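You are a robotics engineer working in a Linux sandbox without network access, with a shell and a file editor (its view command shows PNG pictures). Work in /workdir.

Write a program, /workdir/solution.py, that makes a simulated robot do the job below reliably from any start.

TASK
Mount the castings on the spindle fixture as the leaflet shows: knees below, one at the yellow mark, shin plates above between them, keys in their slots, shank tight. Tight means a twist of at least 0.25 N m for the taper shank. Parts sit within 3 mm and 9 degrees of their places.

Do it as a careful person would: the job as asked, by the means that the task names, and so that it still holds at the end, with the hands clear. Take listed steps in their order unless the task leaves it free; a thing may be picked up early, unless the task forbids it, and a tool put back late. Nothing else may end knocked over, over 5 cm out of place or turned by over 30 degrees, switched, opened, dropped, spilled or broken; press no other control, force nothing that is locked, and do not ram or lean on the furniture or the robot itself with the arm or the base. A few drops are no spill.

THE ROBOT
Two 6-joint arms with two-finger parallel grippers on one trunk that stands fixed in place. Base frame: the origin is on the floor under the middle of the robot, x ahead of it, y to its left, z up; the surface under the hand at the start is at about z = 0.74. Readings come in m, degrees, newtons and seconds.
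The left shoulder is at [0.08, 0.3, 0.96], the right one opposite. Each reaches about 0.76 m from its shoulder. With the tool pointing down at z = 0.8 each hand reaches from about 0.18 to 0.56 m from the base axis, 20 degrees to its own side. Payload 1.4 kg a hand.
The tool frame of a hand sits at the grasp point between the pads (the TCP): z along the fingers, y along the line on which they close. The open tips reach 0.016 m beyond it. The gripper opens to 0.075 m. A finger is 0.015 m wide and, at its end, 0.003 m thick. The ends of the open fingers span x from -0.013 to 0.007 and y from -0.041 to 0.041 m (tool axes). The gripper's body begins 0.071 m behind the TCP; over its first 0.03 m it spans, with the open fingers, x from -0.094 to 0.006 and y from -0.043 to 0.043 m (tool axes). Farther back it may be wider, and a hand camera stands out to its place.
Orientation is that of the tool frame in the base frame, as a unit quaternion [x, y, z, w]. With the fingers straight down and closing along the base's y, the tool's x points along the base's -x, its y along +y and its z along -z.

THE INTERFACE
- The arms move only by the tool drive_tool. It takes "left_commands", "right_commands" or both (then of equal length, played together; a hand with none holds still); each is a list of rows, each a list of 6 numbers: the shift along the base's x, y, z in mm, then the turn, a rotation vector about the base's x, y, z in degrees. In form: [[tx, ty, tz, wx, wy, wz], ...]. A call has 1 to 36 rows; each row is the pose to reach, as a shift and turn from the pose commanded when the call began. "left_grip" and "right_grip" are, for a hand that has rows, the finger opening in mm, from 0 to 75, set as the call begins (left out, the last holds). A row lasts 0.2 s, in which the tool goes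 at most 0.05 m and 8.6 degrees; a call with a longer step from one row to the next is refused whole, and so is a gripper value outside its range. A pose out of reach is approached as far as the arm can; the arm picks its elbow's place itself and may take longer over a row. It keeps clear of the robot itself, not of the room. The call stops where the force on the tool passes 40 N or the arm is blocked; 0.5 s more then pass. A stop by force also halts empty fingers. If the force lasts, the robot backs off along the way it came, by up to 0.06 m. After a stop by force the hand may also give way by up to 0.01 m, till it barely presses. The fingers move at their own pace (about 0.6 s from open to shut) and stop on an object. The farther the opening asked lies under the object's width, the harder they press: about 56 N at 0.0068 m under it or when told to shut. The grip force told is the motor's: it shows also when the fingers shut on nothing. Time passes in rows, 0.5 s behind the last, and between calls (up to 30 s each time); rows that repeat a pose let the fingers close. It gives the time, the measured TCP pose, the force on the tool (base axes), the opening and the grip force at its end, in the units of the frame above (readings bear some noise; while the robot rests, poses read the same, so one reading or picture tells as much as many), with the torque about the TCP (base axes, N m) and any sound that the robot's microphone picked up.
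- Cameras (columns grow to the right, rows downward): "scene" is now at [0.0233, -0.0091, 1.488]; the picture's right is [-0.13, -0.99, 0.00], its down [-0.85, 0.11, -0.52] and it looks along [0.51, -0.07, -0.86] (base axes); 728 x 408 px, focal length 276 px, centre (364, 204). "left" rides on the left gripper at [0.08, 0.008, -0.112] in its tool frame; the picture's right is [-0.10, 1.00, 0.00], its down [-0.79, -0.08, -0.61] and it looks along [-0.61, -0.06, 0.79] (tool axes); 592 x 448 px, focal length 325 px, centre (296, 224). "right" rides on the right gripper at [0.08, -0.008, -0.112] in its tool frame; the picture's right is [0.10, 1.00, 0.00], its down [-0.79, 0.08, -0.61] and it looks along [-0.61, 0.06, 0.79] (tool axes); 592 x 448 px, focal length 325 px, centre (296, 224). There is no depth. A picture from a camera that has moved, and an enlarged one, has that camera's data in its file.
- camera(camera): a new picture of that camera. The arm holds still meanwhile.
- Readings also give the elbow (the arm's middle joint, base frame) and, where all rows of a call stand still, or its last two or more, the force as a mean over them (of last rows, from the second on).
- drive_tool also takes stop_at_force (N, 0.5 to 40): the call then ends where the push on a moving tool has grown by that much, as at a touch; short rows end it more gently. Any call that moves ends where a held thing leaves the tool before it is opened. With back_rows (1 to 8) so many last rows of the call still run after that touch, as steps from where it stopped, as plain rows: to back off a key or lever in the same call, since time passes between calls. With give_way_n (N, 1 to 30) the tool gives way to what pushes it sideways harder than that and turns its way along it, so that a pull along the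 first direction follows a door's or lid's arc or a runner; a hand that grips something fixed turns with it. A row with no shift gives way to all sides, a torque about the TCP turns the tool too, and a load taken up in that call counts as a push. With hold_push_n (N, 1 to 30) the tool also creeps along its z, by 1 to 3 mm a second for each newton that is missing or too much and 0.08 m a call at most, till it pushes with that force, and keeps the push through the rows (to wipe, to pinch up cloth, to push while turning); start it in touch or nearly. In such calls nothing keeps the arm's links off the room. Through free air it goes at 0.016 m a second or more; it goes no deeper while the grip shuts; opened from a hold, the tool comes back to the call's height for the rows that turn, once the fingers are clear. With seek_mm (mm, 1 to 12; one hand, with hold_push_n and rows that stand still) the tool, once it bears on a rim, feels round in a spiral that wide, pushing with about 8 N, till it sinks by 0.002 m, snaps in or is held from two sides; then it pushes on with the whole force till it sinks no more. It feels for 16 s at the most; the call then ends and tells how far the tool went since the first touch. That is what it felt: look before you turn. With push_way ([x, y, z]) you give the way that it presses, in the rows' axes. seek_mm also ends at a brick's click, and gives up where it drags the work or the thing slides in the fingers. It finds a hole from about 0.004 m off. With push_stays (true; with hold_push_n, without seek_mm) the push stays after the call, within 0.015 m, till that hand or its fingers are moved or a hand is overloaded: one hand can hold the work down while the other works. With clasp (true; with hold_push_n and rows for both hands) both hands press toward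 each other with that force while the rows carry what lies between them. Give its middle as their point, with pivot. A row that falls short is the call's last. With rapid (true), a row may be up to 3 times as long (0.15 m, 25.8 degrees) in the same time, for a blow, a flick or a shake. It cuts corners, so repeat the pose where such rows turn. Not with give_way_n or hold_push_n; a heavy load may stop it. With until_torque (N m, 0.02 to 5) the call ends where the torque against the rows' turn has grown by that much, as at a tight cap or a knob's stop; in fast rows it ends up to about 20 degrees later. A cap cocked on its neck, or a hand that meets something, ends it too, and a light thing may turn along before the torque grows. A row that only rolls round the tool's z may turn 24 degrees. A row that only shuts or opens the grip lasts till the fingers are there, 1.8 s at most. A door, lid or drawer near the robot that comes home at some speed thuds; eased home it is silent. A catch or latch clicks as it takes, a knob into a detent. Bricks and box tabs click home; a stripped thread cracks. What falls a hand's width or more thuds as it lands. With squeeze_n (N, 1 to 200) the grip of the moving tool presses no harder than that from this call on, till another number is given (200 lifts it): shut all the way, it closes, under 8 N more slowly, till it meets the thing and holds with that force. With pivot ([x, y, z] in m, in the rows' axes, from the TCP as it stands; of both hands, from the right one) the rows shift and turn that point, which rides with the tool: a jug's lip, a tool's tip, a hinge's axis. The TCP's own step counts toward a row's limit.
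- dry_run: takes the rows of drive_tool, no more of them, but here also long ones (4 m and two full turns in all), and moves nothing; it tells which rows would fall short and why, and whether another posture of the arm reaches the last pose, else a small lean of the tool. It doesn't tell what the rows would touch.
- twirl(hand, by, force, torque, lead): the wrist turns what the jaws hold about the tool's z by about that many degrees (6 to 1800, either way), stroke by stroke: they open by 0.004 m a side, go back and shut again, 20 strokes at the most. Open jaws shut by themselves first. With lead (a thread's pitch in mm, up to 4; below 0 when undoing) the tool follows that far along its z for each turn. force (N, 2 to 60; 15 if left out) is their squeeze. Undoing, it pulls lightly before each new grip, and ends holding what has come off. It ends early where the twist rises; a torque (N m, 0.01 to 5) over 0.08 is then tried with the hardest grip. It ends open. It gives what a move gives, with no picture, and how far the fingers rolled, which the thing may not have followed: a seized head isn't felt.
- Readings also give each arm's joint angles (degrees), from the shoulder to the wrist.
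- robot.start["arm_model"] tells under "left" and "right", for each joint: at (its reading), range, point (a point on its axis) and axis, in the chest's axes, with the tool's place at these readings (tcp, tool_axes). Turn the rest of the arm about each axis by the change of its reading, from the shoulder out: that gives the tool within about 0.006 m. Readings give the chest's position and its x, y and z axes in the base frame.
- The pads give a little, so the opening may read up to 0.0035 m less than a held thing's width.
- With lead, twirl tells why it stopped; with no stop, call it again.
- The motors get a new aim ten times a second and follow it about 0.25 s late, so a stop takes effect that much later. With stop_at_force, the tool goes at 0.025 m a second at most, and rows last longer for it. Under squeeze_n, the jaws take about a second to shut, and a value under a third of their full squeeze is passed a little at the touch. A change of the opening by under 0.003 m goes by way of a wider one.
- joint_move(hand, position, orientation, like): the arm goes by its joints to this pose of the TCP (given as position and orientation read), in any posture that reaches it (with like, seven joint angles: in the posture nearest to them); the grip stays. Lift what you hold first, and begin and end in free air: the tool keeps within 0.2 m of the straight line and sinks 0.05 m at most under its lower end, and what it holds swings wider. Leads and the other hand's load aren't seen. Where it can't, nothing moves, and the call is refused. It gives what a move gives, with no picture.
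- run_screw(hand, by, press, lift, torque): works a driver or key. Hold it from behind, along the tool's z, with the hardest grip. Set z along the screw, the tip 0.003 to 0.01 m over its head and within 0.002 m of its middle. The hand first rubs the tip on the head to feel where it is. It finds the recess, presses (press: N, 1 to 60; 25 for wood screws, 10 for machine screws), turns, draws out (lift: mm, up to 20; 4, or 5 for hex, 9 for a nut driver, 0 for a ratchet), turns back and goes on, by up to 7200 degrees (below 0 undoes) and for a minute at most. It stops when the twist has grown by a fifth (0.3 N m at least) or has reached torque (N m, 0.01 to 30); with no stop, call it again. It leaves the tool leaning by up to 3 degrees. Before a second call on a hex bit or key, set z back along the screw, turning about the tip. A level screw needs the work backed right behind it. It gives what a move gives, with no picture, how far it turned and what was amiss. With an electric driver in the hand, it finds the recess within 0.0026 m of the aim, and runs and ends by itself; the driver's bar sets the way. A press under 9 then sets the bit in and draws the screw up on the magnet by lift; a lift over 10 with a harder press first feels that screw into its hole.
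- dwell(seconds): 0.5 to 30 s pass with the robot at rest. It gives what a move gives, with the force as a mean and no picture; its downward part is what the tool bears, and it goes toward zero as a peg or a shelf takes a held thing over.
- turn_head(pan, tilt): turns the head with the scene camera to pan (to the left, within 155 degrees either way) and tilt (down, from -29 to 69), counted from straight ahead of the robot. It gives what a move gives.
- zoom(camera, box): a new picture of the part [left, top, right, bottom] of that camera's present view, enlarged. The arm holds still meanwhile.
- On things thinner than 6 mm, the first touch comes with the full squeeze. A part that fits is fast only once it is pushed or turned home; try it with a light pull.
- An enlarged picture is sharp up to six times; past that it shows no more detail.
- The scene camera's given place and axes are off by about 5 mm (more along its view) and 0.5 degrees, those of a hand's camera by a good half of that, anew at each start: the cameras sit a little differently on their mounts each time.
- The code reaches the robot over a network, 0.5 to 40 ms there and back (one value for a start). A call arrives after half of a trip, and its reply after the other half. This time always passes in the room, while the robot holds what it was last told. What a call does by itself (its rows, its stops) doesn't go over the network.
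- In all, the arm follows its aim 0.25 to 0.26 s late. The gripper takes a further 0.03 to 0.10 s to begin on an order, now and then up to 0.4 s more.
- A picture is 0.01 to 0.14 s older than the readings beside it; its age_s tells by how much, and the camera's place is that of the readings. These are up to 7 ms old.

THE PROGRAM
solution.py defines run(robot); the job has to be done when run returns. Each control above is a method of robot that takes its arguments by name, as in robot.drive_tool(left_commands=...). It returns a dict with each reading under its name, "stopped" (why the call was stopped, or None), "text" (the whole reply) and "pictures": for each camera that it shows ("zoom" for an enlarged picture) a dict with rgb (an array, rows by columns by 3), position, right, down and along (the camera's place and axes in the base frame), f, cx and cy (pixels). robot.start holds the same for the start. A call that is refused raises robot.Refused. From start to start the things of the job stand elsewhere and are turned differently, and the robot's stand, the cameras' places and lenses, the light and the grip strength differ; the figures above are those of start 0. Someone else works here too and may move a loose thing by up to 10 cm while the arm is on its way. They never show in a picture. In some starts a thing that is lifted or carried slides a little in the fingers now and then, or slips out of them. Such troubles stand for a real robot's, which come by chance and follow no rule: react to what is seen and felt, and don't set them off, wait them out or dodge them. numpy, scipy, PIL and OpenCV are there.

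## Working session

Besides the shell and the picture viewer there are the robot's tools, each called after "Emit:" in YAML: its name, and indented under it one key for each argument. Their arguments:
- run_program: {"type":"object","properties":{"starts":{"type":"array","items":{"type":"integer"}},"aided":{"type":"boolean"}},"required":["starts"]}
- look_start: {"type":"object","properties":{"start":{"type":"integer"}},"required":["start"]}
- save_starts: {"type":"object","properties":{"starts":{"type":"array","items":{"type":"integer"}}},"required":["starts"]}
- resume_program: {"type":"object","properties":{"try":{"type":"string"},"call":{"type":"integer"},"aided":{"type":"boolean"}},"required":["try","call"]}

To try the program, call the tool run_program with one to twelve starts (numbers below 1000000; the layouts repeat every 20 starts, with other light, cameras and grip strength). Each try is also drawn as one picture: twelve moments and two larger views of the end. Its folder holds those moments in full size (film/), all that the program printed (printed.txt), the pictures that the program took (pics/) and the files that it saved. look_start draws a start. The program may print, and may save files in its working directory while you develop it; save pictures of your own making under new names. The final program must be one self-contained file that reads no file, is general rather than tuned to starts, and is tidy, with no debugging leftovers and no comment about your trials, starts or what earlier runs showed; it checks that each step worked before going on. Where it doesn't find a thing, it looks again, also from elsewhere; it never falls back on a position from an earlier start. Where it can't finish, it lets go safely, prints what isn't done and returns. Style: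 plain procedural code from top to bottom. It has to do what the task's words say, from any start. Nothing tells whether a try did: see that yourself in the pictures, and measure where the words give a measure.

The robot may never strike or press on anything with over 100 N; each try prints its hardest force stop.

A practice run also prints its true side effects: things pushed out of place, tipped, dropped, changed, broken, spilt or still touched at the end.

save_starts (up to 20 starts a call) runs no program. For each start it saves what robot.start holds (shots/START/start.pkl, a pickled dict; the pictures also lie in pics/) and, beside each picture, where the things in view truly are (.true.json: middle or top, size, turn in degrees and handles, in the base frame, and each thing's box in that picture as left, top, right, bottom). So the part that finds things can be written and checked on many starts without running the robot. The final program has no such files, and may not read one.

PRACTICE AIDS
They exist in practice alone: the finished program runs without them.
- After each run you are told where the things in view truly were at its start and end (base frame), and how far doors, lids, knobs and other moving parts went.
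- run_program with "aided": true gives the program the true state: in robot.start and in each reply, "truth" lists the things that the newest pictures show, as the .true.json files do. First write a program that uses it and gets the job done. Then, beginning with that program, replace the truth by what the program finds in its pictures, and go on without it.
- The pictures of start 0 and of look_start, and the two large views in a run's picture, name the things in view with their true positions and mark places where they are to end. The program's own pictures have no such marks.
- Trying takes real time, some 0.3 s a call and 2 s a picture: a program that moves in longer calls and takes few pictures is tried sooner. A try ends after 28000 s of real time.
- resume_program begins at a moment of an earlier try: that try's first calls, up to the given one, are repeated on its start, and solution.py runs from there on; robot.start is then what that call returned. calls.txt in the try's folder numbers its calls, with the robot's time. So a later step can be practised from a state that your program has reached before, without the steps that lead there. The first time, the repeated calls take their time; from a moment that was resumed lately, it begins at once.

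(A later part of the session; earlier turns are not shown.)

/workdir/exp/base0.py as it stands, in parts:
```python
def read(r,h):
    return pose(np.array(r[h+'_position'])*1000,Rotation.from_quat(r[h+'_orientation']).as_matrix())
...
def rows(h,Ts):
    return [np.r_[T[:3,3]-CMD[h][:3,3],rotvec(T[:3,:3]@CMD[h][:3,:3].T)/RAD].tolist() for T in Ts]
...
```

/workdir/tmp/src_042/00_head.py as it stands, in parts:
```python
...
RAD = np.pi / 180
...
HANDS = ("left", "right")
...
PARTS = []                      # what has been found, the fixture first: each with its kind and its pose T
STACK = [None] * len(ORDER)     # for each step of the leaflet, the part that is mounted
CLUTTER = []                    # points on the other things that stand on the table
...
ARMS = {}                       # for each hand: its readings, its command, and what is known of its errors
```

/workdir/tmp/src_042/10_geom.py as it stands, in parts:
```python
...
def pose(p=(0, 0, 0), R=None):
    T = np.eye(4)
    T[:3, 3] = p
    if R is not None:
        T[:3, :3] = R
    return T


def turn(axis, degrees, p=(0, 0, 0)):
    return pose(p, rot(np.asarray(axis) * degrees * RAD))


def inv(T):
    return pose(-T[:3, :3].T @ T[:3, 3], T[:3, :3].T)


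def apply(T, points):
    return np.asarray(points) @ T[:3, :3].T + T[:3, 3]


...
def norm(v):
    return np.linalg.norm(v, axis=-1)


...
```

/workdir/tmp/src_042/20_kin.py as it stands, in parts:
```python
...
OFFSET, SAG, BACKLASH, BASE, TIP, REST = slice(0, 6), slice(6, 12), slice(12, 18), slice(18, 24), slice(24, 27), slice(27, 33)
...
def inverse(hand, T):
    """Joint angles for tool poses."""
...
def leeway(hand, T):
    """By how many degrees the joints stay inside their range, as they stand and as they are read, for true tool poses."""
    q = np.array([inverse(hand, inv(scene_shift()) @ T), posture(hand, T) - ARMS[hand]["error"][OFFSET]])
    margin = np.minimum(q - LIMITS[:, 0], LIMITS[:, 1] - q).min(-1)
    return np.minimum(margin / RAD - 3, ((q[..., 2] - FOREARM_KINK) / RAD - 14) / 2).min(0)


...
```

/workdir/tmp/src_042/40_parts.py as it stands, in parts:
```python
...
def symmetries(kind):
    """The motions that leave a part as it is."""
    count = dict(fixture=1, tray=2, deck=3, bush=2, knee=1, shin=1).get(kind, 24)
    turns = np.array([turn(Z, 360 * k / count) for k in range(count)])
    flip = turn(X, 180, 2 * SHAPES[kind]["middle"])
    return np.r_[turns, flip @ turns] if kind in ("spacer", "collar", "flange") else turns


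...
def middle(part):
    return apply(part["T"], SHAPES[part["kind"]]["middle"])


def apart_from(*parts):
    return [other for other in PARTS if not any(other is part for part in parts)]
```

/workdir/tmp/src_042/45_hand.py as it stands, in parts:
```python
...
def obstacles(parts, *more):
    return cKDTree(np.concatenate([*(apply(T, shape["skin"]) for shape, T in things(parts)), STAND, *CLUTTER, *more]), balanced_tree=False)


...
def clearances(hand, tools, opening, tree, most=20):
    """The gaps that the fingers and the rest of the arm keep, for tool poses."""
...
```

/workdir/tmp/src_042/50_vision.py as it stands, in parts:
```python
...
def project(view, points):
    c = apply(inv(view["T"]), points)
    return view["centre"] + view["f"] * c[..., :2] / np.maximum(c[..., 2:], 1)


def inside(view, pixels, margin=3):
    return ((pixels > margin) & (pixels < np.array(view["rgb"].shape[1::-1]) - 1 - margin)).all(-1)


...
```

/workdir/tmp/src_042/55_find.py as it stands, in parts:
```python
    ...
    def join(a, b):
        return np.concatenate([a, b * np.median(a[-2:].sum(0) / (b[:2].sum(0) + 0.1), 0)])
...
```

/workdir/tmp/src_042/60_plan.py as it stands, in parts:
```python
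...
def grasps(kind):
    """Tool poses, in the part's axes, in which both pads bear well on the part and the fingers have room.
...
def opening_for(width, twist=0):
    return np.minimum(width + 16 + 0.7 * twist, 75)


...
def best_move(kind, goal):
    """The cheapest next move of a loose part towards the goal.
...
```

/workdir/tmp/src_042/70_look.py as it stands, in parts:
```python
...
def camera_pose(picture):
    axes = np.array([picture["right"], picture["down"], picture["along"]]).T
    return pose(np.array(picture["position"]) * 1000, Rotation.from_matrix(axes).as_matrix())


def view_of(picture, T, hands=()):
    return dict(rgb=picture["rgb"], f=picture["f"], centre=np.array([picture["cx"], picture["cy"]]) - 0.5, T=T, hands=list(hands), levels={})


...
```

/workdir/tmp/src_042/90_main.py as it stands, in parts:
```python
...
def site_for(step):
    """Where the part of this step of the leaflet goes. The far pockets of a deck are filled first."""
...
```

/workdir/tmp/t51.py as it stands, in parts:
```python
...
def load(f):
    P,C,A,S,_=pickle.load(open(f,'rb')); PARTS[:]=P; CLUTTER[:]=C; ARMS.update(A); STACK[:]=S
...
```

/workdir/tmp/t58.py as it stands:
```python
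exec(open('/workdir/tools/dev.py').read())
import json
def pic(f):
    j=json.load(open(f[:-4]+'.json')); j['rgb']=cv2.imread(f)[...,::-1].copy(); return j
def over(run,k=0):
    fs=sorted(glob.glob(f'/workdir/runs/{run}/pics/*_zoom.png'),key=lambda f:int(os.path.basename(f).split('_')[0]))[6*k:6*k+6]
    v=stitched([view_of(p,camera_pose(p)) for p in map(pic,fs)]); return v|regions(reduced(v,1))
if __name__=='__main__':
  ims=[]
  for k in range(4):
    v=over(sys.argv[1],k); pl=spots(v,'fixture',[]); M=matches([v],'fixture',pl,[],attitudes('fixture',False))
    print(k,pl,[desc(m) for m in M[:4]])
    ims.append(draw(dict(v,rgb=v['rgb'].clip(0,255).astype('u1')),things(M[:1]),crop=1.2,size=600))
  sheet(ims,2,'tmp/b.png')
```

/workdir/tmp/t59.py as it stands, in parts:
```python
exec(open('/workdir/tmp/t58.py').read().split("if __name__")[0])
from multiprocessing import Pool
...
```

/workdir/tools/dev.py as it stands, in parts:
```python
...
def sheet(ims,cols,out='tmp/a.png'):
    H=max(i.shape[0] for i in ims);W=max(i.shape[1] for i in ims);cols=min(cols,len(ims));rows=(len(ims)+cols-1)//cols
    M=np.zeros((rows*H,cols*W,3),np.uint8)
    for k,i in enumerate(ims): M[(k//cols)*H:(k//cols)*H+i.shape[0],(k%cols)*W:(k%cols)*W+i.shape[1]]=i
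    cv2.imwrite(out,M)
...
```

Emit:
run_program:
  starts: [40012,41000,42021,43043,44064,45085,46106,47127,48148,49169,50190,51211]

```text
start 40012: the program ran to its end; ended at 1379 s after 596 calls; force stops 0; side effects: none; picture: runs/042_start40012/film.png
truly, at the start (base frame, m): star deck middle [0.532, -0.125, 0.752], turned -113.0 degrees; socket bush middle [0.385, 0.319, 0.757], turned 119.0 degrees; small knee casting middle [0.581, 0.459, 0.781], turned -96.0 degrees; socket bush middle [0.642, 0.078, 0.757], turned -65.0 degrees; small knee casting middle [0.585, 0.374, 0.781], turned -88.0 degrees; socket bush middle [0.332, 0.249, 0.757], turned -3.0 degrees; small knee casting middle [0.589, 0.288, 0.781], turned -80.0 degrees; star deck middle [0.502, -0.427, 0.752], turned -13.0 degrees; socket bush middle [0.321, 0.443, 0.757], turned 0.0 degrees; small shin plate middle [0.501, 0.455, 0.77], turned -96.0 degrees; socket bush middle [0.401, -0.044, 0.757], turned -160.0 degrees; small shin plate middle [0.487, 0.379, 0.77], turned 16.0 degrees; socket bush middle [0.336, 0.12, 0.757], turned 161.0 degrees; small shin plate middle [0.508, 0.285, 0.77], turned -80.0 degrees; spacer tube middle [0.597, 0.112, 0.772], turned 68.0 degrees; collar middle [0.37, -0.398, 0.751], turned -97.0 degrees
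truly, at the end (base frame, m): star deck middle [0.505, 0.062, 0.782], turned 150.0 degrees; socket bush middle [0.385, 0.319, 0.757], turned 119.0 degrees; small knee casting middle [0.533, 0.11, 0.819], turned 149.0 degrees; socket bush middle [0.532, -0.009, 0.791], turned 30.0 degrees; small knee casting middle [0.533, -0.01, 0.819], turned 31.0 degrees; socket bush middle [0.532, 0.109, 0.791], turned -30.0 degrees; small knee casting middle [0.429, 0.05, 0.819], turned -90.0 degrees; star deck middle [0.502, -0.427, 0.752], turned -13.0 degrees; socket bush middle [0.321, 0.443, 0.757], turned 0.0 degrees; small shin plate middle [0.5, 0.455, 0.77], turned -96.0 degrees; socket bush middle [0.401, -0.044, 0.757], turned -160.0 degrees; small shin plate middle [0.487, 0.379, 0.77], turned 16.0 degrees; socket bush middle [0.43, 0.05, 0.791], turned 90.0 degrees; small shin plate middle [0.508, 0.285, 0.77], turned -80.0 degrees; spacer tube middle [0.64, 0.113, 0.753], turned 92.0 degrees; collar middle [0.37, -0.398, 0.751], turned -97.0 degrees
A knee has slipped out of the fingers.
A bush has left its place.
Not mounted: spacer, deck, bush, bush, bush, shin, shin, shin, collar, flange, shank
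Not done: the shank isn't tight.

start 41000: the program ran to its end; ended at 1377 s after 788 calls; force stops 0; side effects: none; picture: runs/042_start41000/film.png
truly, at the start (base frame, m): star deck middle [0.568, -0.209, 0.752], turned -88.0 degrees; socket bush middle [0.307, -0.024, 0.757], turned -69.0 degrees; small knee casting middle [0.554, 0.277, 0.78], turned -33.0 degrees; socket bush middle [0.606, 0.016, 0.757], turned 54.0 degrees; small knee casting middle [0.592, 0.23, 0.781], turned -89.0 degrees; socket bush middle [0.393, -0.11, 0.757], turned 143.0 degrees; small knee casting middle [0.592, 0.144, 0.781], turned -83.0 degrees; star deck middle [0.624, -0.462, 0.752], turned 99.0 degrees; socket bush middle [0.434, 0.271, 0.757], turned -43.0 degrees; small shin plate middle [0.511, 0.314, 0.77], turned -99.0 degrees; socket bush middle [0.48, 0.055, 0.757], turned 52.0 degrees; small shin plate middle [0.511, 0.229, 0.77], turned -80.0 degrees; socket bush middle [0.395, -0.17, 0.757], turned 162.0 degrees; small shin plate middle [0.512, 0.144, 0.77], turned -83.0 degrees; spacer tube middle [0.317, -0.126, 0.772], turned -148.0 degrees; collar middle [0.423, -0.252, 0.751], turned -154.0 degrees
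truly, at the end (base frame, m): star deck middle [0.485, -0.1, 0.782], turned -89.0 degrees; socket bush middle [0.43, -0.1, 0.791], turned -89.0 degrees; small knee casting middle [0.429, -0.1, 0.819], turned -89.0 degrees; socket bush middle [0.566, -0.101, 0.881], turned 90.0 degrees; small knee casting middle [0.533, -0.16, 0.819], turned 32.0 degrees; socket bush middle [0.532, -0.04, 0.791], turned 151.0 degrees; small knee casting middle [0.533, -0.039, 0.819], turned 151.0 degrees; star deck middle [0.491, -0.088, 0.872], turned -150.0 degrees; socket bush middle [0.463, -0.158, 0.881], turned -30.0 degrees; small shin plate middle [0.567, -0.101, 0.898], turned 91.0 degrees; socket bush middle [0.465, -0.041, 0.881], turned 29.0 degrees; small shin plate middle [0.464, -0.04, 0.898], turned -151.0 degrees; socket bush middle [0.532, -0.158, 0.791], turned -149.0 degrees; small shin plate middle [0.463, -0.159, 0.898], turned -30.0 degrees; spacer tube middle [0.498, -0.1, 0.827], turned -133.0 degrees; collar middle [0.499, -0.1, 0.896], turned -128.0 degrees
Done: all parts are mounted and the shank is tight.

start 42021: the program ran to its end; ended at 1285 s after 742 calls; force stops 0; side effects: none; picture: runs/042_start42021/film.png
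truly, at the start (base frame, m): star deck middle [0.482, -0.109, 0.752], turned -100.0 degrees; socket bush middle [0.369, 0.384, 0.757], turned 72.0 degrees; small knee casting middle [0.616, 0.451, 0.781], turned -96.0 degrees; socket bush middle [0.347, 0.116, 0.757], turned 82.0 degrees; small knee casting middle [0.632, 0.352, 0.781], turned -95.0 degrees; socket bush middle [0.377, 0.017, 0.757], turned -122.0 degrees; small knee casting middle [0.624, 0.28, 0.781], turned -80.0 degrees; star deck middle [0.626, -0.354, 0.752], turned -22.0 degrees; socket bush middle [0.42, 0.375, 0.757], turned 64.0 degrees; small shin plate middle [0.536, 0.447, 0.77], turned -96.0 degrees; socket bush middle [0.401, 0.465, 0.757], turned 98.0 degrees; small shin plate middle [0.54, 0.362, 0.77], turned -88.0 degrees; socket bush middle [0.301, 0.203, 0.757], turned 49.0 degrees; small shin plate middle [0.543, 0.277, 0.77], turned -80.0 degrees; spacer tube middle [0.643, 0.094, 0.772], turned -169.0 degrees; collar middle [0.366, -0.298, 0.751], turned -24.0 degrees
truly, at the end (base frame, m): star deck middle [0.485, 0.05, 0.782], turned -90.0 degrees; socket bush middle [0.566, 0.05, 0.881], turned 89.0 degrees; small knee casting middle [0.429, 0.051, 0.819], turned -90.0 degrees; socket bush middle [0.463, -0.009, 0.881], turned 149.0 degrees; small knee casting middle [0.532, -0.011, 0.819], turned 30.0 degrees; socket bush middle [0.532, -0.009, 0.791], turned -150.0 degrees; small knee casting middle [0.534, 0.11, 0.819], turned 149.0 degrees; star deck middle [0.511, 0.05, 0.872], turned 89.0 degrees; socket bush middle [0.532, 0.109, 0.791], turned -30.0 degrees; small shin plate middle [0.568, 0.05, 0.898], turned 89.0 degrees; socket bush middle [0.43, 0.051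, 0.791], turned 90.0 degrees; small shin plate middle [0.464, 0.111, 0.898], turned -149.0 degrees; socket bush middle [0.465, 0.11, 0.881], turned 30.0 degrees; small shin plate middle [0.463, -0.01, 0.898], turned -29.0 degrees; spacer tube middle [0.497, 0.051, 0.827], turned -143.0 degrees; collar middle [0.498, 0.049, 0.896], turned 24.0 degrees
Done: all parts are mounted and the shank is tight.

start 43043: the program ran to its end; ended at 1344 s after 771 calls; force stops 0; side effects: none; picture: runs/042_start43043/film.png
truly, at the start (base frame, m): star deck middle [0.524, -0.187, 0.752], turned 2.0 degrees; socket bush middle [0.313, 0.105, 0.757], turned 24.0 degrees; small knee casting middle [0.585, 0.395, 0.781], turned -99.0 degrees; socket bush middle [0.736, 0.272, 0.757], turned -166.0 degrees; small knee casting middle [0.585, 0.31, 0.781], turned -91.0 degrees; socket bush middle [0.601, 0.038, 0.757], turned 180.0 degrees; small knee casting middle [0.586, 0.225, 0.781], turned -83.0 degrees; star deck middle [0.6, -0.405, 0.752], turned -146.0 degrees; socket bush middle [0.353, 0.15, 0.757], turned 164.0 degrees; small shin plate middle [0.504, 0.394, 0.77], turned -99.0 degrees; socket bush middle [0.338, 0.03, 0.757], turned -114.0 degrees; small shin plate middle [0.505, 0.309, 0.77], turned -91.0 degrees; socket bush middle [0.333, -0.018, 0.757], turned -84.0 degrees; small shin plate middle [0.493, 0.2, 0.77], turned -153.0 degrees; spacer tube middle [0.652, -0.25, 0.772], turned 131.0 degrees; collar middle [0.377, -0.12, 0.751], turned 34.0 degrees
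truly, at the end (base frame, m): star deck middle [0.505, -0.012, 0.782], turned 30.0 degrees; socket bush middle [0.567, -0.001, 0.881], turned 89.0 degrees; small knee casting middle [0.533, 0.06, 0.819], turned 150.0 degrees; socket bush middle [0.464, -0.059, 0.881], turned 149.0 degrees; small knee casting middle [0.429, 0.001, 0.819], turned -90.0 degrees; socket bush middle [0.532, 0.059, 0.791], turned 150.0 degrees; small knee casting middle [0.533, -0.06, 0.819], turned 30.0 degrees; star deck middle [0.491, -0.012, 0.872], turned -31.0 degrees; socket bush middle [0.43, 0.001, 0.791], turned 90.0 degrees; small shin plate middle [0.464, 0.06, 0.898], turned -151.0 degrees; socket bush middle [0.532, -0.059, 0.791], turned -150.0 degrees; small shin plate middle [0.463, -0.061, 0.898], turned -32.0 degrees; socket bush middle [0.465, 0.059, 0.881], turned -151.0 degrees; small shin plate middle [0.568, -0.001, 0.898], turned 89.0 degrees; spacer tube middle [0.498, 0.0, 0.827], turned 155.0 degrees; collar middle [0.499, 0.0, 0.896], turned 36.0 degrees
A shin has slipped out of the fingers.
Done: all parts are mounted and the shank is tight.

start 44064: the program ran to its end; ended at 1120 s after 677 calls; force stops 0; side effects: none; picture: runs/042_start44064/film.png
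truly, at the start (base frame, m): star deck middle [0.561, -0.109, 0.752], turned 113.0 degrees; socket bush middle [0.338, 0.226, 0.757], turned 147.0 degrees; small knee casting middle [0.578, 0.501, 0.781], turned -103.0 degrees; socket bush middle [0.44, 0.251, 0.757], turned 64.0 degrees; socket bush middle [0.382, 0.057, 0.757], turned -53.0 degrees; small knee casting middle [0.566, 0.331, 0.781], turned -87.0 degrees; star deck middle [0.6, -0.381, 0.752], turned 38.0 degrees; socket bush middle [0.334, 0.357, 0.757], turned -37.0 degrees; small shin plate middle [0.498, 0.507, 0.77], turned -103.0 degrees; socket bush middle [0.315, 0.161, 0.757], turned -54.0 degrees; small shin plate middle [0.492, 0.422, 0.77], turned -95.0 degrees; socket bush middle [0.541, 0.249, 0.757], turned 48.0 degrees; small shin plate middle [0.486, 0.337, 0.77], turned -87.0 degrees; spacer tube middle [0.62, 0.184, 0.772], turned -144.0 degrees; collar middle [0.384, -0.208, 0.751], turned 81.0 degrees; rack flange middle [0.366, -0.318, 0.745], turned -103.0 degrees
truly, at the end (base frame, m): star deck middle [0.505, 0.112, 0.782], turned 150.0 degrees; socket bush middle [0.43, 0.1, 0.791], turned 90.0 degrees; small knee casting middle [0.429, 0.099, 0.819], turned -91.0 degrees; socket bush middle [0.566, 0.099, 0.881], turned 89.0 degrees; small knee casting middle [0.533, 0.16, 0.819], turned 149.0 degrees; socket bush middle [0.532, 0.041, 0.791], turned -150.0 degrees; small knee casting middle [0.532, 0.04, 0.819], turned 31.0 degrees; star deck middle [0.511, 0.1, 0.872], turned 89.0 degrees; socket bush middle [0.464, 0.041, 0.881], turned -31.0 degrees; small shin plate middle [0.568, 0.098, 0.898], turned 89.0 degrees; socket bush middle [0.532, 0.159, 0.791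], turned -30.0 degrees; small shin plate middle [0.465, 0.161, 0.898], turned -150.0 degrees; socket bush middle [0.465, 0.159, 0.881], turned 29.0 degrees; small shin plate middle [0.463, 0.04, 0.898], turned -29.0 degrees; spacer tube middle [0.498, 0.1, 0.827], turned -124.0 degrees; collar middle [0.498, 0.101, 0.896], turned 112.0 degrees
Done: all parts are mounted and the shank is tight.

start 45085: the program ran to its end; ended at 1267 s after 619 calls; force stops 0; side effects: fx spacer on the floor; picture: runs/042_start45085/film.png
truly, at the start (base frame, m): star deck middle [0.503, -0.275, 0.752], turned -23.0 degrees; socket bush middle [0.275, 0.339, 0.757], turned 156.0 degrees; small knee casting middle [0.575, 0.195, 0.781], turned -106.0 degrees; socket bush middle [0.348, -0.11, 0.757], turned -92.0 degrees; small knee casting middle [0.564, 0.11, 0.781], turned -98.0 degrees; socket bush middle [0.321, 0.083, 0.757], turned -122.0 degrees; small knee casting middle [0.455, 0.007, 0.781], turned -18.0 degrees; star deck middle [0.495, -0.459, 0.752], turned -180.0 degrees; socket bush middle [0.318, -0.052, 0.757], turned 11.0 degrees; small shin plate middle [0.495, 0.205, 0.77], turned -106.0 degrees; socket bush middle [0.373, 0.369, 0.757], turned 46.0 degrees; small shin plate middle [0.484, 0.12, 0.77], turned -98.0 degrees; socket bush middle [0.339, -0.166, 0.757], turned -129.0 degrees; small shin plate middle [0.474, 0.037, 0.77], turned -110.0 degrees; spacer tube middle [0.26, -0.167, 0.772], turned 139.0 degrees; rack flange middle [0.298, -0.412, 0.745], turned 96.0 degrees
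truly, at the end (base frame, m): star deck middle [0.454, -0.112, 0.782], turned 30.0 degrees; small knee casting middle [0.482, -0.041, 0.819], turned 150.0 degrees; socket bush middle [0.482, -0.041, 0.791], turned -30.0 degrees; small knee casting middle [0.378, -0.101, 0.819], turned -91.0 degrees; socket bush middle [0.321, 0.083, 0.757], turned -122.0 degrees; small knee casting middle [0.482, -0.16, 0.819], turned 30.0 degrees; star deck middle [0.495, -0.459, 0.752], turned -180.0 degrees; socket bush middle [0.318, -0.052, 0.757], turned 11.0 degrees; small shin plate middle [0.495, 0.205, 0.77], turned -106.0 degrees; socket bush middle [0.373, 0.369, 0.757], turned 46.0 degrees; small shin plate middle [0.484, 0.12, 0.77], turned -98.0 degrees; socket bush middle [0.482, -0.159, 0.791], turned -150.0 degrees; small shin plate middle [0.474, 0.036, 0.77], turned -111.0 degrees; collar middle [0.271, -0.553, 0.751], turned 99.0 degrees; rack flange middle [0.298, -0.412, 0.745], turned 96.0 degrees; taper shank middle [0.321, -0.289, 0.765], turned 103.0 degrees
A spacer has slipped out of the fingers.
Not mounted: spacer, deck, bush, bush, bush, shin, shin, shin, collar, flange, shank
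Not done: the shank isn't tight.

start 46106: the program ran to its end; ended at 1305 s after 770 calls; force stops 0; side effects: none; picture: runs/042_start46106/film.png
truly, at the start (base frame, m): star deck middle [0.603, -0.284, 0.752], turned -119.0 degrees; socket bush middle [0.373, 0.331, 0.757], turned -179.0 degrees; small knee casting middle [0.577, 0.357, 0.781], turned -92.0 degrees; socket bush middle [0.569, 0.049, 0.757], turned -103.0 degrees; small knee casting middle [0.588, 0.273, 0.781], turned -84.0 degrees; socket bush middle [0.368, 0.179, 0.757], turned -107.0 degrees; small knee casting middle [0.598, 0.188, 0.781], turned -76.0 degrees; star deck middle [0.502, -0.536, 0.752], turned 33.0 degrees; socket bush middle [0.419, 0.282, 0.757], turned 130.0 degrees; small shin plate middle [0.498, 0.348, 0.77], turned -92.0 degrees; socket bush middle [0.3, 0.089, 0.757], turned 159.0 degrees; small shin plate middle [0.508, 0.263, 0.77], turned -84.0 degrees; socket bush middle [0.311, 0.037, 0.757], turned 177.0 degrees; small shin plate middle [0.518, 0.178, 0.77], turned -76.0 degrees; spacer tube middle [0.464, -0.305, 0.772], turned -174.0 degrees; collar middle [0.356, -0.422, 0.751], turned -173.0 degrees
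truly, at the end (base frame, m): star deck middle [0.485, -0.05, 0.782], turned -91.0 degrees; socket bush middle [0.533, 0.008, 0.791], turned 149.0 degrees; small knee casting middle [0.533, 0.01, 0.819], turned 149.0 degrees; socket bush middle [0.531, -0.11, 0.791], turned -151.0 degrees; small knee casting middle [0.429, -0.048, 0.819], turned -90.0 degrees; socket bush middle [0.464, 0.008, 0.881], turned -149.0 degrees; small knee casting middle [0.532, -0.111, 0.819], turned 30.0 degrees; star deck middle [0.512, -0.05, 0.872], turned 91.0 degrees; socket bush middle [0.465, -0.109, 0.881], turned 151.0 degrees; small shin plate middle [0.568, -0.048, 0.898], turned 91.0 degrees; socket bush middle [0.43, -0.049, 0.791], turned 89.0 degrees; small shin plate middle [0.464, 0.009, 0.898], turned -149.0 degrees; socket bush middle [0.567, -0.049, 0.881], turned 91.0 degrees; small shin plate middle [0.465, -0.11, 0.898], turned -31.0 degrees; spacer tube middle [0.498, -0.05, 0.827], turned -143.0 degrees; collar middle [0.498, -0.051, 0.896], turned -111.0 degrees
Done: all parts are mounted and the shank is tight.

start 47127: the program ran to its end; ended at 1551 s after 819 calls; force stops 0; side effects: none; picture: runs/042_start47127/film.png
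truly, at the start (base frame, m): star deck middle [0.651, -0.331, 0.752], turned -7.0 degrees; socket bush middle [0.357, 0.079, 0.757], turned -83.0 degrees; small knee casting middle [0.579, 0.268, 0.781], turned -95.0 degrees; socket bush middle [0.385, 0.162, 0.757], turned -157.0 degrees; small knee casting middle [0.585, 0.183, 0.781], turned -87.0 degrees; socket bush middle [0.435, -0.041, 0.757], turned -31.0 degrees; small knee casting middle [0.604, 0.108, 0.781], turned -38.0 degrees; star deck middle [0.622, -0.542, 0.752], turned -11.0 degrees; socket bush middle [0.416, 0.207, 0.757], turned -31.0 degrees; small shin plate middle [0.499, 0.263, 0.77], turned -95.0 degrees; socket bush middle [0.414, -0.142, 0.757], turned 176.0 degrees; small shin plate middle [0.505, 0.178, 0.77], turned -87.0 degrees; socket bush middle [0.38, -0.103, 0.757], turned -26.0 degrees; small shin plate middle [0.526, 0.073, 0.77], turned 95.0 degrees; spacer tube middle [0.499, -0.045, 0.772], turned 24.0 degrees; collar middle [0.472, -0.521, 0.751], turned -20.0 degrees
truly, at the end (base frame, m): star deck middle [0.555, -0.162, 0.782], turned 30.0 degrees; socket bush middle [0.513, -0.209, 0.881], turned 150.0 degrees; small knee casting middle [0.581, -0.089, 0.819], turned 150.0 degrees; socket bush middle [0.582, -0.209, 0.791], turned -150.0 degrees; small knee casting middle [0.583, -0.21, 0.819], turned 30.0 degrees; small knee casting middle [0.479, -0.15, 0.819], turned -90.0 degrees; star deck middle [0.561, -0.15, 0.872], turned 90.0 degrees; socket bush middle [0.616, -0.15, 0.881], turned -90.0 degrees; small shin plate middle [0.514, -0.09, 0.898], turned -150.0 degrees; socket bush middle [0.515, -0.091, 0.881], turned -150.0 degrees; small shin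 plate middle [0.617, -0.15, 0.898], turned 87.0 degrees; socket bush middle [0.48, -0.151, 0.791], turned -90.0 degrees; small shin plate middle [0.513, -0.21, 0.898], turned -28.0 degrees; spacer tube middle [0.549, -0.15, 0.827], turned 19.0 degrees; collar middle [0.548, -0.151, 0.896], turned 24.0 degrees; rack flange middle [0.549, -0.15, 0.912], turned -15.0 degrees
Done: all parts are mounted and the shank is tight.

start 48148: the program ran to its end; ended at 1480 s after 814 calls; force stops 0; side effects: none; picture: runs/042_start48148/film.png
truly, at the start (base frame, m): star deck middle [0.551, -0.25, 0.752], turned -101.0 degrees; socket bush middle [0.354, 0.388, 0.757], turned 38.0 degrees; small knee casting middle [0.564, 0.357, 0.781], turned -109.0 degrees; socket bush middle [0.371, 0.034, 0.757], turned 34.0 degrees; small knee casting middle [0.549, 0.273, 0.781], turned -101.0 degrees; socket bush middle [0.638, -0.015, 0.757], turned -110.0 degrees; small knee casting middle [0.534, 0.189, 0.781], turned -93.0 degrees; star deck middle [0.416, -0.455, 0.752], turned 174.0 degrees; socket bush middle [0.428, 0.497, 0.757], turned -18.0 degrees; small shin plate middle [0.465, 0.361, 0.77], turned 158.0 degrees; socket bush middle [0.307, 0.085, 0.757], turned 121.0 degrees; small shin plate middle [0.47, 0.287, 0.77], turned -101.0 degrees; socket bush middle [0.615, 0.081, 0.757], turned -121.0 degrees; small shin plate middle [0.455, 0.203, 0.77], turned -93.0 degrees; spacer tube middle [0.585, -0.1, 0.772], turned 176.0 degrees; collar middle [0.378, -0.11, 0.751], turned 155.0 degrees
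truly, at the end (base frame, m): star deck middle [0.485, 0.0, 0.782], turned -90.0 degrees; socket bush middle [0.532, 0.06, 0.791], turned -30.0 degrees; small knee casting middle [0.532, 0.061, 0.819], turned 150.0 degrees; socket bush middle [0.533, -0.059, 0.791], turned 30.0 degrees; small knee casting middle [0.534, -0.06, 0.819], turned 30.0 degrees; socket bush middle [0.463, 0.059, 0.881], turned -150.0 degrees; small knee casting middle [0.429, 0.0, 0.819], turned -89.0 degrees; star deck middle [0.491, 0.011, 0.872], turned -150.0 degrees; socket bush middle [0.464, -0.059, 0.881], turned -30.0 degrees; small shin plate middle [0.568, 0.0, 0.898], turned 90.0 degrees; socket bush middle [0.43, 0.0, 0.791], turned 90.0 degrees; small shin plate middle [0.462, 0.06, 0.898], turned -150.0 degrees; socket bush middle [0.566, 0.0, 0.881], turned -90.0 degrees; small shin plate middle [0.464, -0.06, 0.898], turned -28.0 degrees; spacer tube middle [0.498, -0.001, 0.827], turned 141.0 degrees; collar middle [0.498, -0.001, 0.896], turned 172.0 degrees
Done: all parts are mounted and the shank is tight.

start 49169: the program ran to its end; ended at 1390 s after 806 calls; force stops 0; side effects: none; picture: runs/042_start49169/film.png
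truly, at the start (base frame, m): star deck middle [0.484, -0.276, 0.752], turned 0.0 degrees; socket bush middle [0.394, 0.114, 0.757], turned 167.0 degrees; small knee casting middle [0.649, 0.261, 0.781], turned -104.0 degrees; socket bush middle [0.481, 0.286, 0.757], turned -150.0 degrees; small knee casting middle [0.641, 0.176, 0.781], turned -96.0 degrees; socket bush middle [0.349, 0.065, 0.757], turned 68.0 degrees; small knee casting middle [0.634, 0.091, 0.781], turned -88.0 degrees; star deck middle [0.494, -0.52, 0.752], turned 55.0 degrees; socket bush middle [0.35, 0.263, 0.757], turned -11.0 degrees; small shin plate middle [0.572, 0.291, 0.77], turned 65.0 degrees; socket bush middle [0.48, 0.17, 0.757], turned -88.0 degrees; small shin plate middle [0.561, 0.182, 0.77], turned -96.0 degrees; socket bush middle [0.45, 0.216, 0.757], turned -33.0 degrees; small shin plate middle [0.554, 0.098, 0.77], turned -88.0 degrees; spacer tube middle [0.605, -0.006, 0.772], turned 169.0 degrees; collar middle [0.339, -0.254, 0.751], turned -103.0 degrees
truly, at the end (base frame, m): star deck middle [0.511, -0.05, 0.872], turned 89.0 degrees; socket bush middle [0.531, 0.009, 0.791], turned 151.0 degrees; small knee casting middle [0.429, -0.051, 0.819], turned -89.0 degrees; socket bush middle [0.463, -0.108, 0.881], turned 149.0 degrees; small knee casting middle [0.532, 0.01, 0.819], turned 150.0 degrees; socket bush middle [0.533, -0.109, 0.791], turned 31.0 degrees; small knee casting middle [0.534, -0.11, 0.819], turned 31.0 degrees; star deck middle [0.505, -0.061, 0.782], turned 31.0 degrees; socket bush middle [0.566, -0.051, 0.881], turned -90.0 degrees; small shin plate middle [0.465, 0.011, 0.898], turned -153.0 degrees; socket bush middle [0.466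, 0.01, 0.881], turned -151.0 degrees; small shin plate middle [0.567, -0.051, 0.898], turned 91.0 degrees; socket bush middle [0.43, -0.051, 0.791], turned -89.0 degrees; small shin plate middle [0.463, -0.11, 0.898], turned -33.0 degrees; spacer tube middle [0.498, -0.05, 0.827], turned 114.0 degrees; collar middle [0.498, -0.05, 0.896], turned -87.0 degrees
A shin has slipped out of the fingers.
Done: all parts are mounted and the shank is tight.

start 50190: the program ran to its end; ended at 1341 s after 755 calls; force stops 0; side effects: none; picture: runs/042_start50190/film.png
truly, at the start (base frame, m): star deck middle [0.475, -0.261, 0.752], turned -123.0 degrees; socket bush middle [0.336, -0.024, 0.757], turned 10.0 degrees; small knee casting middle [0.615, 0.235, 0.781], turned -104.0 degrees; socket bush middle [0.383, 0.265, 0.757], turned -61.0 degrees; small knee casting middle [0.608, 0.15, 0.781], turned -96.0 degrees; socket bush middle [0.648, -0.015, 0.757], turned 65.0 degrees; small knee casting middle [0.601, 0.065, 0.781], turned -88.0 degrees; star deck middle [0.486, -0.491, 0.752], turned 70.0 degrees; socket bush middle [0.431, 0.374, 0.757], turned -130.0 degrees; small shin plate middle [0.535, 0.241, 0.77], turned -104.0 degrees; socket bush middle [0.409, 0.143, 0.757], turned 178.0 degrees; small shin plate middle [0.528, 0.156, 0.77], turned -96.0 degrees; socket bush middle [0.386, -0.04, 0.757], turned -35.0 degrees; small shin plate middle [0.521, 0.071, 0.77], turned -88.0 degrees; spacer tube middle [0.299, -0.2, 0.772], turned -88.0 degrees; collar middle [0.31, -0.356, 0.751], turned -126.0 degrees
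truly, at the end (base frame, m): star deck middle [0.504, -0.088, 0.782], turned 150.0 degrees; socket bush middle [0.566, -0.099, 0.881], turned -90.0 degrees; small knee casting middle [0.532, -0.04, 0.819], turned 149.0 degrees; socket bush middle [0.464, -0.041, 0.881], turned -150.0 degrees; small knee casting middle [0.428, -0.101, 0.819], turned -90.0 degrees; small knee casting middle [0.534, -0.16, 0.819], turned 30.0 degrees; star deck middle [0.491, -0.088, 0.872], turned -150.0 degrees; socket bush middle [0.465, -0.159, 0.881], turned 150.0 degrees; small shin plate middle [0.568, -0.099, 0.898], turned 90.0 degrees; socket bush middle [0.429, -0.101, 0.791], turned 90.0 degrees; small shin plate middle [0.463, -0.039, 0.898], turned -149.0 degrees; socket bush middle [0.533, -0.159, 0.791], turned 30.0 degrees; small shin plate middle [0.464, -0.16, 0.898], turned -28.0 degrees; spacer tube middle [0.498, -0.101, 0.827], turned -66.0 degrees; collar middle [0.499, -0.1, 0.896], turned -49.0 degrees; rack flange middle [0.498, -0.1, 0.912], turned 160.0 degrees
Done: all parts are mounted and the shank is tight.

start 51211: the program ran to its end; ended at 1334 s after 797 calls; force stops 0; side effects: none; picture: runs/042_start51211/film.png
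truly, at the start (base frame, m): star deck middle [0.607, -0.239, 0.752], turned 156.0 degrees; socket bush middle [0.463, 0.152, 0.757], turned -133.0 degrees; small knee casting middle [0.657, 0.318, 0.781], turned -103.0 degrees; socket bush middle [0.549, 0.44, 0.757], turned 109.0 degrees; small knee casting middle [0.651, 0.233, 0.781], turned -95.0 degrees; socket bush middle [0.521, 0.056, 0.757], turned 1.0 degrees; small knee casting middle [0.646, 0.148, 0.781], turned -87.0 degrees; star deck middle [0.541, -0.481, 0.752], turned 26.0 degrees; socket bush middle [0.409, 0.121, 0.757], turned -50.0 degrees; small shin plate middle [0.576, 0.323, 0.77], turned -103.0 degrees; socket bush middle [0.352, 0.343, 0.757], turned -75.0 degrees; small shin plate middle [0.571, 0.238, 0.77], turned -95.0 degrees; socket bush middle [0.36, 0.044, 0.757], turned 37.0 degrees; small shin plate middle [0.547, 0.137, 0.77], turned 32.0 degrees; spacer tube middle [0.439, -0.118, 0.772], turned 121.0 degrees; collar middle [0.373, -0.349, 0.751], turned 109.0 degrees
truly, at the end (base frame, m): star deck middle [0.555, -0.038, 0.782], turned 150.0 degrees; socket bush middle [0.616, -0.05, 0.881], turned 89.0 degrees; small knee casting middle [0.583, -0.109, 0.819], turned 30.0 degrees; socket bush middle [0.515, 0.009, 0.881], turned 30.0 degrees; small knee casting middle [0.583, 0.01, 0.819], turned 150.0 degrees; socket bush middle [0.582, 0.009, 0.791], turned -30.0 degrees; small knee casting middle [0.479, -0.049, 0.819], turned -90.0 degrees; star deck middle [0.561, -0.05, 0.872], turned 90.0 degrees; socket bush middle [0.48, -0.049, 0.791], turned -90.0 degrees; small shin plate middle [0.514, -0.11, 0.898], turned -30.0 degrees; socket bush middle [0.514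, -0.109, 0.881], turned -30.0 degrees; small shin plate middle [0.514, 0.01, 0.898], turned -149.0 degrees; socket bush middle [0.582, -0.108, 0.791], turned 30.0 degrees; small shin plate middle [0.617, -0.05, 0.898], turned 88.0 degrees; spacer tube middle [0.548, -0.049, 0.827], turned 131.0 degrees; collar middle [0.548, -0.049, 0.896], turned 141.0 degrees
Done: all parts are mounted and the shank is tight.
```

```bash
cd /workdir; ls runs/042_start40012/pics | wc -l; ls runs/042_start40012/pics | tail -4; ls runs/042_start40012/film; awk '{d=$2-p; p=$2; if (d>12) printf "%s:%s(%d) ", $1,$4,d}' runs/042_start40012/calls.txt; echo; awk '{d=$2-p; p=$2; if (d>12) printf "%s:%s(%d) ", $1,$4,d}' runs/042_start45085/calls.txt
```

```text
536
643_zoom.json
643_zoom.png
644_zoom.json
644_zoom.png
00_0s.png
01_40s.png
02_104s.png
03_131s.png
04_176s.png
05_267s.png
06_358s.png
07_568s.png
08_708s.png
09_899s.png
10_1252s.png
11_1379s.png
10:drive_tool(16) 33:drive_tool(20) 72:drive_tool(14) 148:drive_tool(25) 219:drive_tool(31) 230:drive_tool(35) 240:drive_tool(25) 308:drive_tool(25) 328:drive_tool(31) 339:drive_tool(35) 349:drive_tool(32) 444:drive_tool(17) 472:drive_tool(23) 482:drive_tool(19) 509:drive_tool(21) 596:drive_tool(20) 
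10:drive_tool(18) 33:drive_tool(32) 101:drive_tool(12) 116:drive_tool(12) 176:drive_tool(15) 212:drive_tool(22) 326:drive_tool(22) 453:drive_tool(22) 514:drive_tool(12) 540:drive_tool(25) 
```

View /workdir/runs/042_start40012/film.png

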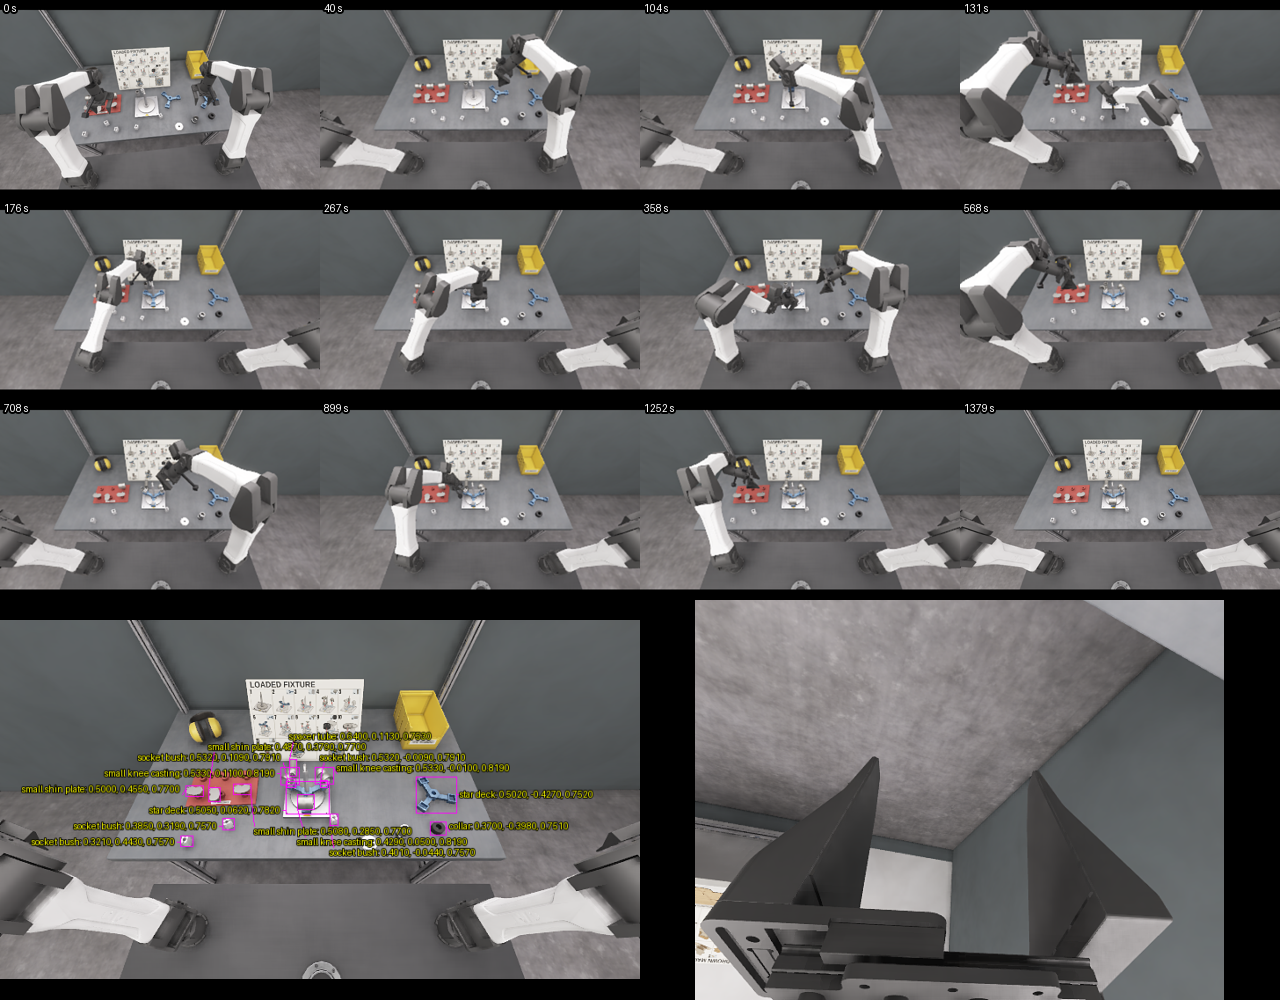

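```bash
cd /workdir && cat > tmp/t61.py <<'E'
exec(open('/workdir/tmp/t58.py').read().split("if __name__")[0])
def zooms(run):
    fs=sorted(glob.glob(f'/workdir/runs/{run}/pics/*_zoom.png'),key=lambda f:int(os.path.basename(f).split('_')[0]))
    calls=[l.split() for l in open(f'runs/{run}/calls.txt') if 'zoom' in l]
    return list(zip(fs,calls))
def crop(f,c,point,mm=200,size=200):
    p=pic(f); v=view_of(p,camera_pose(p)); q=project(v,np.array(point,float))
    if not inside(v,q,10): return None
    s=size/(mm*v['f']/norm(point-v['T'][:3,3]))
    im=cv2.warpAffine(v['rgb'][...,::-1],np.array([[s,0,size/2-s*q[0]],[0,s,size/2-s*q[1]]]),(size,size),flags=cv2.INTER_AREA).copy()
    cv2.putText(im,c[0]+' %.0f'%float(c[1]),(3,14),0,0.5,(0,255,255),1); return im
if __name__=='__main__':
    Zs=zooms(sys.argv[1]); pt=eval(sys.argv[2]); a,b,step=map(int,sys.argv[3:6])
    ims=[i for i in (crop(f,c,pt,int(sys.argv[6])) for f,c in Zs if a<=int(c[0])<=b) if i is not None][::step]; print(len(Zs),len(ims)); sheet(ims[:35],7)
E
timeout 100 python3 tmp/t61.py 042_start40012 "(610,110,765)" 60 600 4 230
```

```text
265 44
```

View /workdir/tmp/a.png

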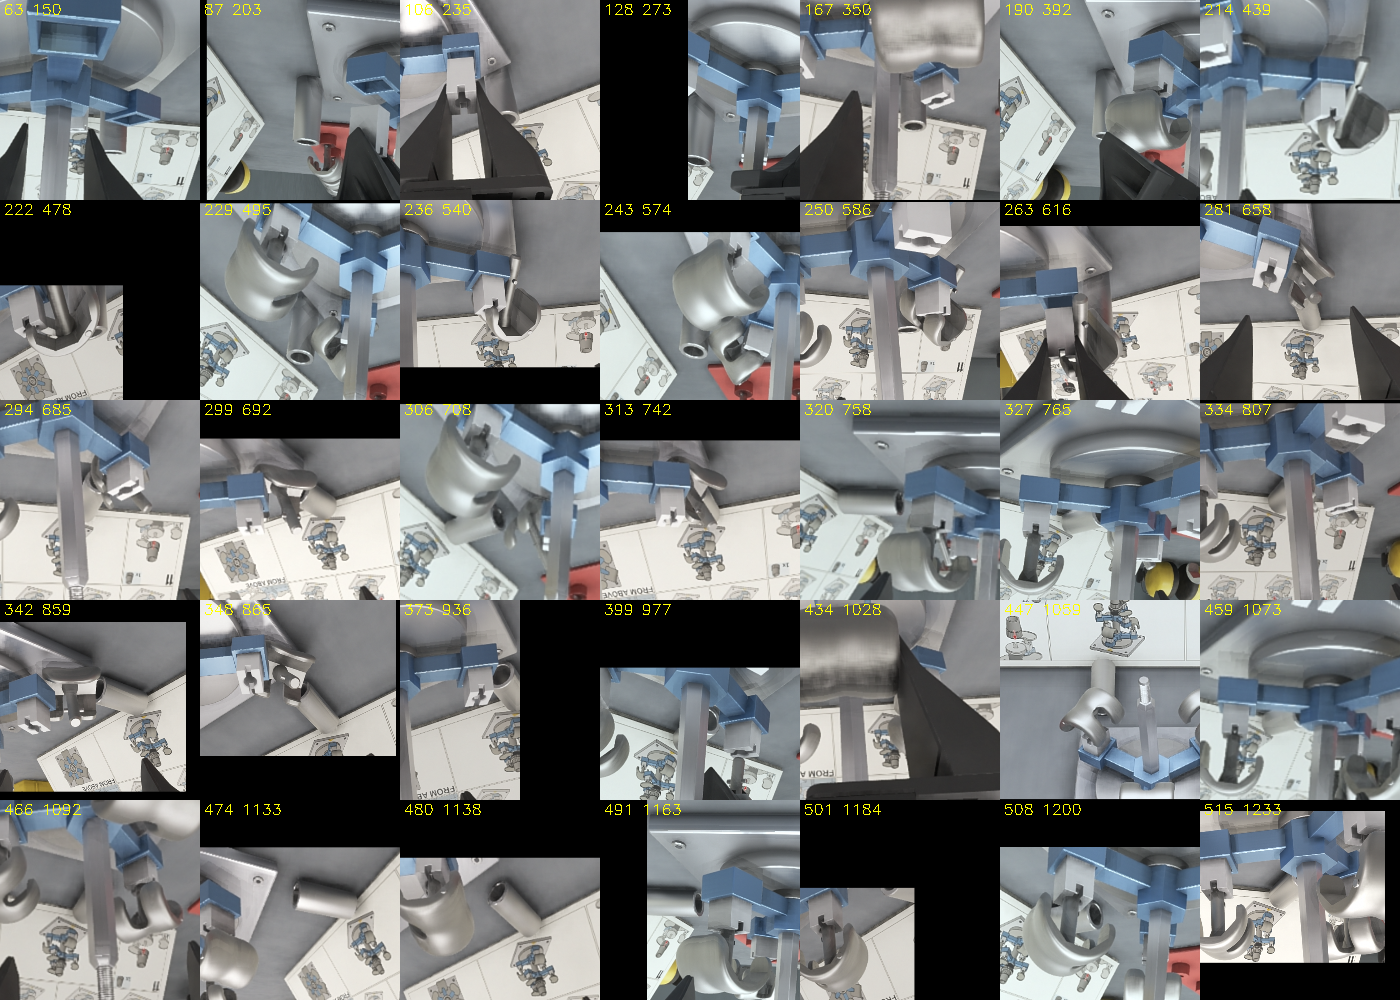

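```bash
cd /workdir && awk '$1>=440{printf "%s", ($4=="zoom"?"z":$4=="drive_tool"?"d":"J"); if ($1%20==0) printf "[%s]",$1}' runs/042_start40012/calls.txt; echo; timeout 100 python3 tmp/t61.py 042_start40012 "(635,113,755)" 468 600 2 200; cat > tmp/t62.py <<'E'
exec(open('/workdir/tools/dev.py').read())
fs=sorted(glob.glob('runs/036_start152/state*.pkl'),key=lambda f:int(f.split('state')[-1][:-4]))
for f in fs:
    P,C,A,S,_=pickle.load(open(f,'rb'))
    if sum(map(bool,S))==7: break
PARTS[:]=P; CLUTTER[:]=C; ARMS.update(A); STACK[:]=S
F=P[0]['T']; W=F@inv(pose((498.3,50,740)))
sp=[p for p in P if p['kind']=='spacer'][0]; print(f,apply(inv(W),middle(sp)),A['left']['error'][BASE],W[:3,3])
sp['T']=W@pose((640,113,754))@turn(Z,2)@turn(Y,90)@pose((0,0,-32.5))
if __name__=='__main__':
    c=np.concatenate(CLUTTER); c=apply(inv(W),c); print('leaflet x',c[(abs(c[:,1]-113)<30)&(c[:,2]<745),0].min())
    t=time.time(); m=best_move('spacer',site_for(7)); print(time.time()-t,m and m['cost'])
    G,w,gc,most,up=grasps('spacer'); tree=obstacles(apart_from(sp)); rows=[]
    print(len(G),len(symmetries('spacer')))
    for hand in HANDS:
      for Sy in symmetries('spacer'):
        T=sp['T']@Sy@G; lw=leeway(hand,T); fi,bo=clearances(hand,T,opening_for(w),tree)
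        for g in range(len(G)): rows.append((min(lw[g],fi[g]-2.5,bo[g]-6),HANDS.index(hand),lw[g],fi[g],bo[g],gc[g],*T[g,:3,3],*T[g,:3,2]*10,*(inverse(hand,T[g])/RAD)))
    rows.sort(key=lambda r:-r[0])
    for r in rows[:14]: print(' '.join('%.0f'%x for x in r))
E
timeout 200 python3 tmp/t62.py; sed -n 70,105p src/40_parts.py
```

```text
z[440]dzzddzzzzzzdzzdzzdzz[460]ddzzdzzddzzddzzdzzdz[480]zdzzzzzzdzzdzzdzzddz[500]zdzzddzzddzzdzzdzzdz[520]zdzzdzzdzdzzdzzdzzdz[540]zdzzdzzddzdzzdzzdzzd[560]dzzdzzdzzdzzdzzdzzdz[580]zdzzdzzzzdzzdzzd
265 29
runs/036_start152/state240.pkl [597.41 111.96 772.19] [ 0.82 -4.92  1.59  0.   -0.01  0.  ] [ 1.8  -3.26  0.  ]
leaflet x 683.4993174193829
12.41573977470398 None
138 48
-1 0 20 1 5 1 624 119 761 5 -4 -7 11 63 68 11 72 28
-2 0 3 1 10 3 612 119 762 3 -5 -8 10 78 35 45 65 21
-4 0 17 1 2 3 636 120 762 5 -4 -7 11 66 62 14 72 28
-4 0 17 1 2 3 636 120 762 5 -4 -8 11 66 62 14 72 28
-4 0 7 1 2 1 625 119 761 4 -5 -8 10 74 43 35 67 24
-4 0 20 -2 9 3 635 121 760 5 -6 -6 7 67 68 0 58 35
-4 0 20 -2 9 3 635 121 760 5 -6 -6 7 67 68 0 58 35
-4 0 26 -2 11 3 610 120 760 5 -6 -6 7 62 80 -6 59 35
-4 0 9 -2 12 3 612 121 761 3 -7 -7 6 75 46 31 50 25
-5 0 21 5 1 0 619 115 756 6 0 -8 21 62 70 11 105 19
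-5 0 19 4 1 1 647 118 761 7 -2 -7 16 64 66 8 91 24
-5 0 26 5 1 3 634 117 761 7 -2 -7 17 59 79 -5 94 24
-5 0 26 5 1 3 634 117 761 7 -2 -7 17 59 79 -5 94 24
-5 0 13 -2 1 3 661 123 760 5 -6 -6 6 74 55 8 58 35
POCKET_RADIUS, CUP_DEPTH = 69.0, 15
CUPS = [(x, y, 8) for x in (-40, 40) for y in (-85, 0, 85)]
MARK = np.array([-76.0, 0, 10])
SHAPES = dict(fixture=solid(fixture_pieces(), 1.6), tray=solid(tray_pieces(), 2), deck=solid(deck_pieces()),
              bush=solid(bush_pieces(), 0.8), knee=solid(knee_pieces(), 1, 180), shin=solid(shin_pieces(), 0.8),
              spacer=solid(ring(10.4, 14, 65, 0), 0.8), collar=solid(ring(10.3, 21, 22, 0), 0.8),
              flange=solid(ring(5.8, 27, 11, 0), 0.8),
              shank=solid([lathe([(5.4, 0), (20.7, 0), (20.7, 19.5), (18.3, 20), (16.3, 50), (12.5, 50), (12.5, 22), (5.4, 22), (5.4, 0)])], 0.8))
SHAPES["fixture"]["labels"] = box((-85, -12, 9), (-64, 12, 10))
SHAPES["tray"]["labels"] = np.r_[box((-80, -40, 7), (-63, 40, 8)), box((63, -40, 7), (80, 40, 8))]
COUNT = dict(fixture=1, tray=1, deck=2, flange=1, shank=1, collar=1, spacer=1, shin=3, knee=3, bush=6)
WEIGHT = dict(deck=2.1, flange=1.5, shank=2.5, collar=0.1, spacer=1.1, shin=0.4, knee=1.5, bush=0.0)
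SEEN = dict.fromkeys(COUNT, 0.42) | dict(tray=0.3, knee=0.36, shin=0.38)     # the least share of its edges that a part shows
CASTINGS, ROUND = ("knee", "shin"), ("spacer", "collar", "flange", "shank")


def symmetries(kind):
    """The motions that leave a part as it is."""
    count = dict(fixture=1, tray=2, deck=3, bush=2, knee=1, shin=1).get(kind, 24)
    turns = np.array([turn(Z, 360 * k / count) for k in range(count)])
    flip = turn(X, 180, 2 * SHAPES[kind]["middle"])
    return np.r_[turns, flip @ turns] if kind in ("spacer", "collar", "flange") else turns


def things(parts):
    return [(SHAPES[part["kind"]], part["T"]) for part in parts]


def middle(part):
    return apply(part["T"], SHAPES[part["kind"]]["middle"])


def apart_from(*parts):
    return [other for other in PARTS if not any(other is part for part in parts)]
```

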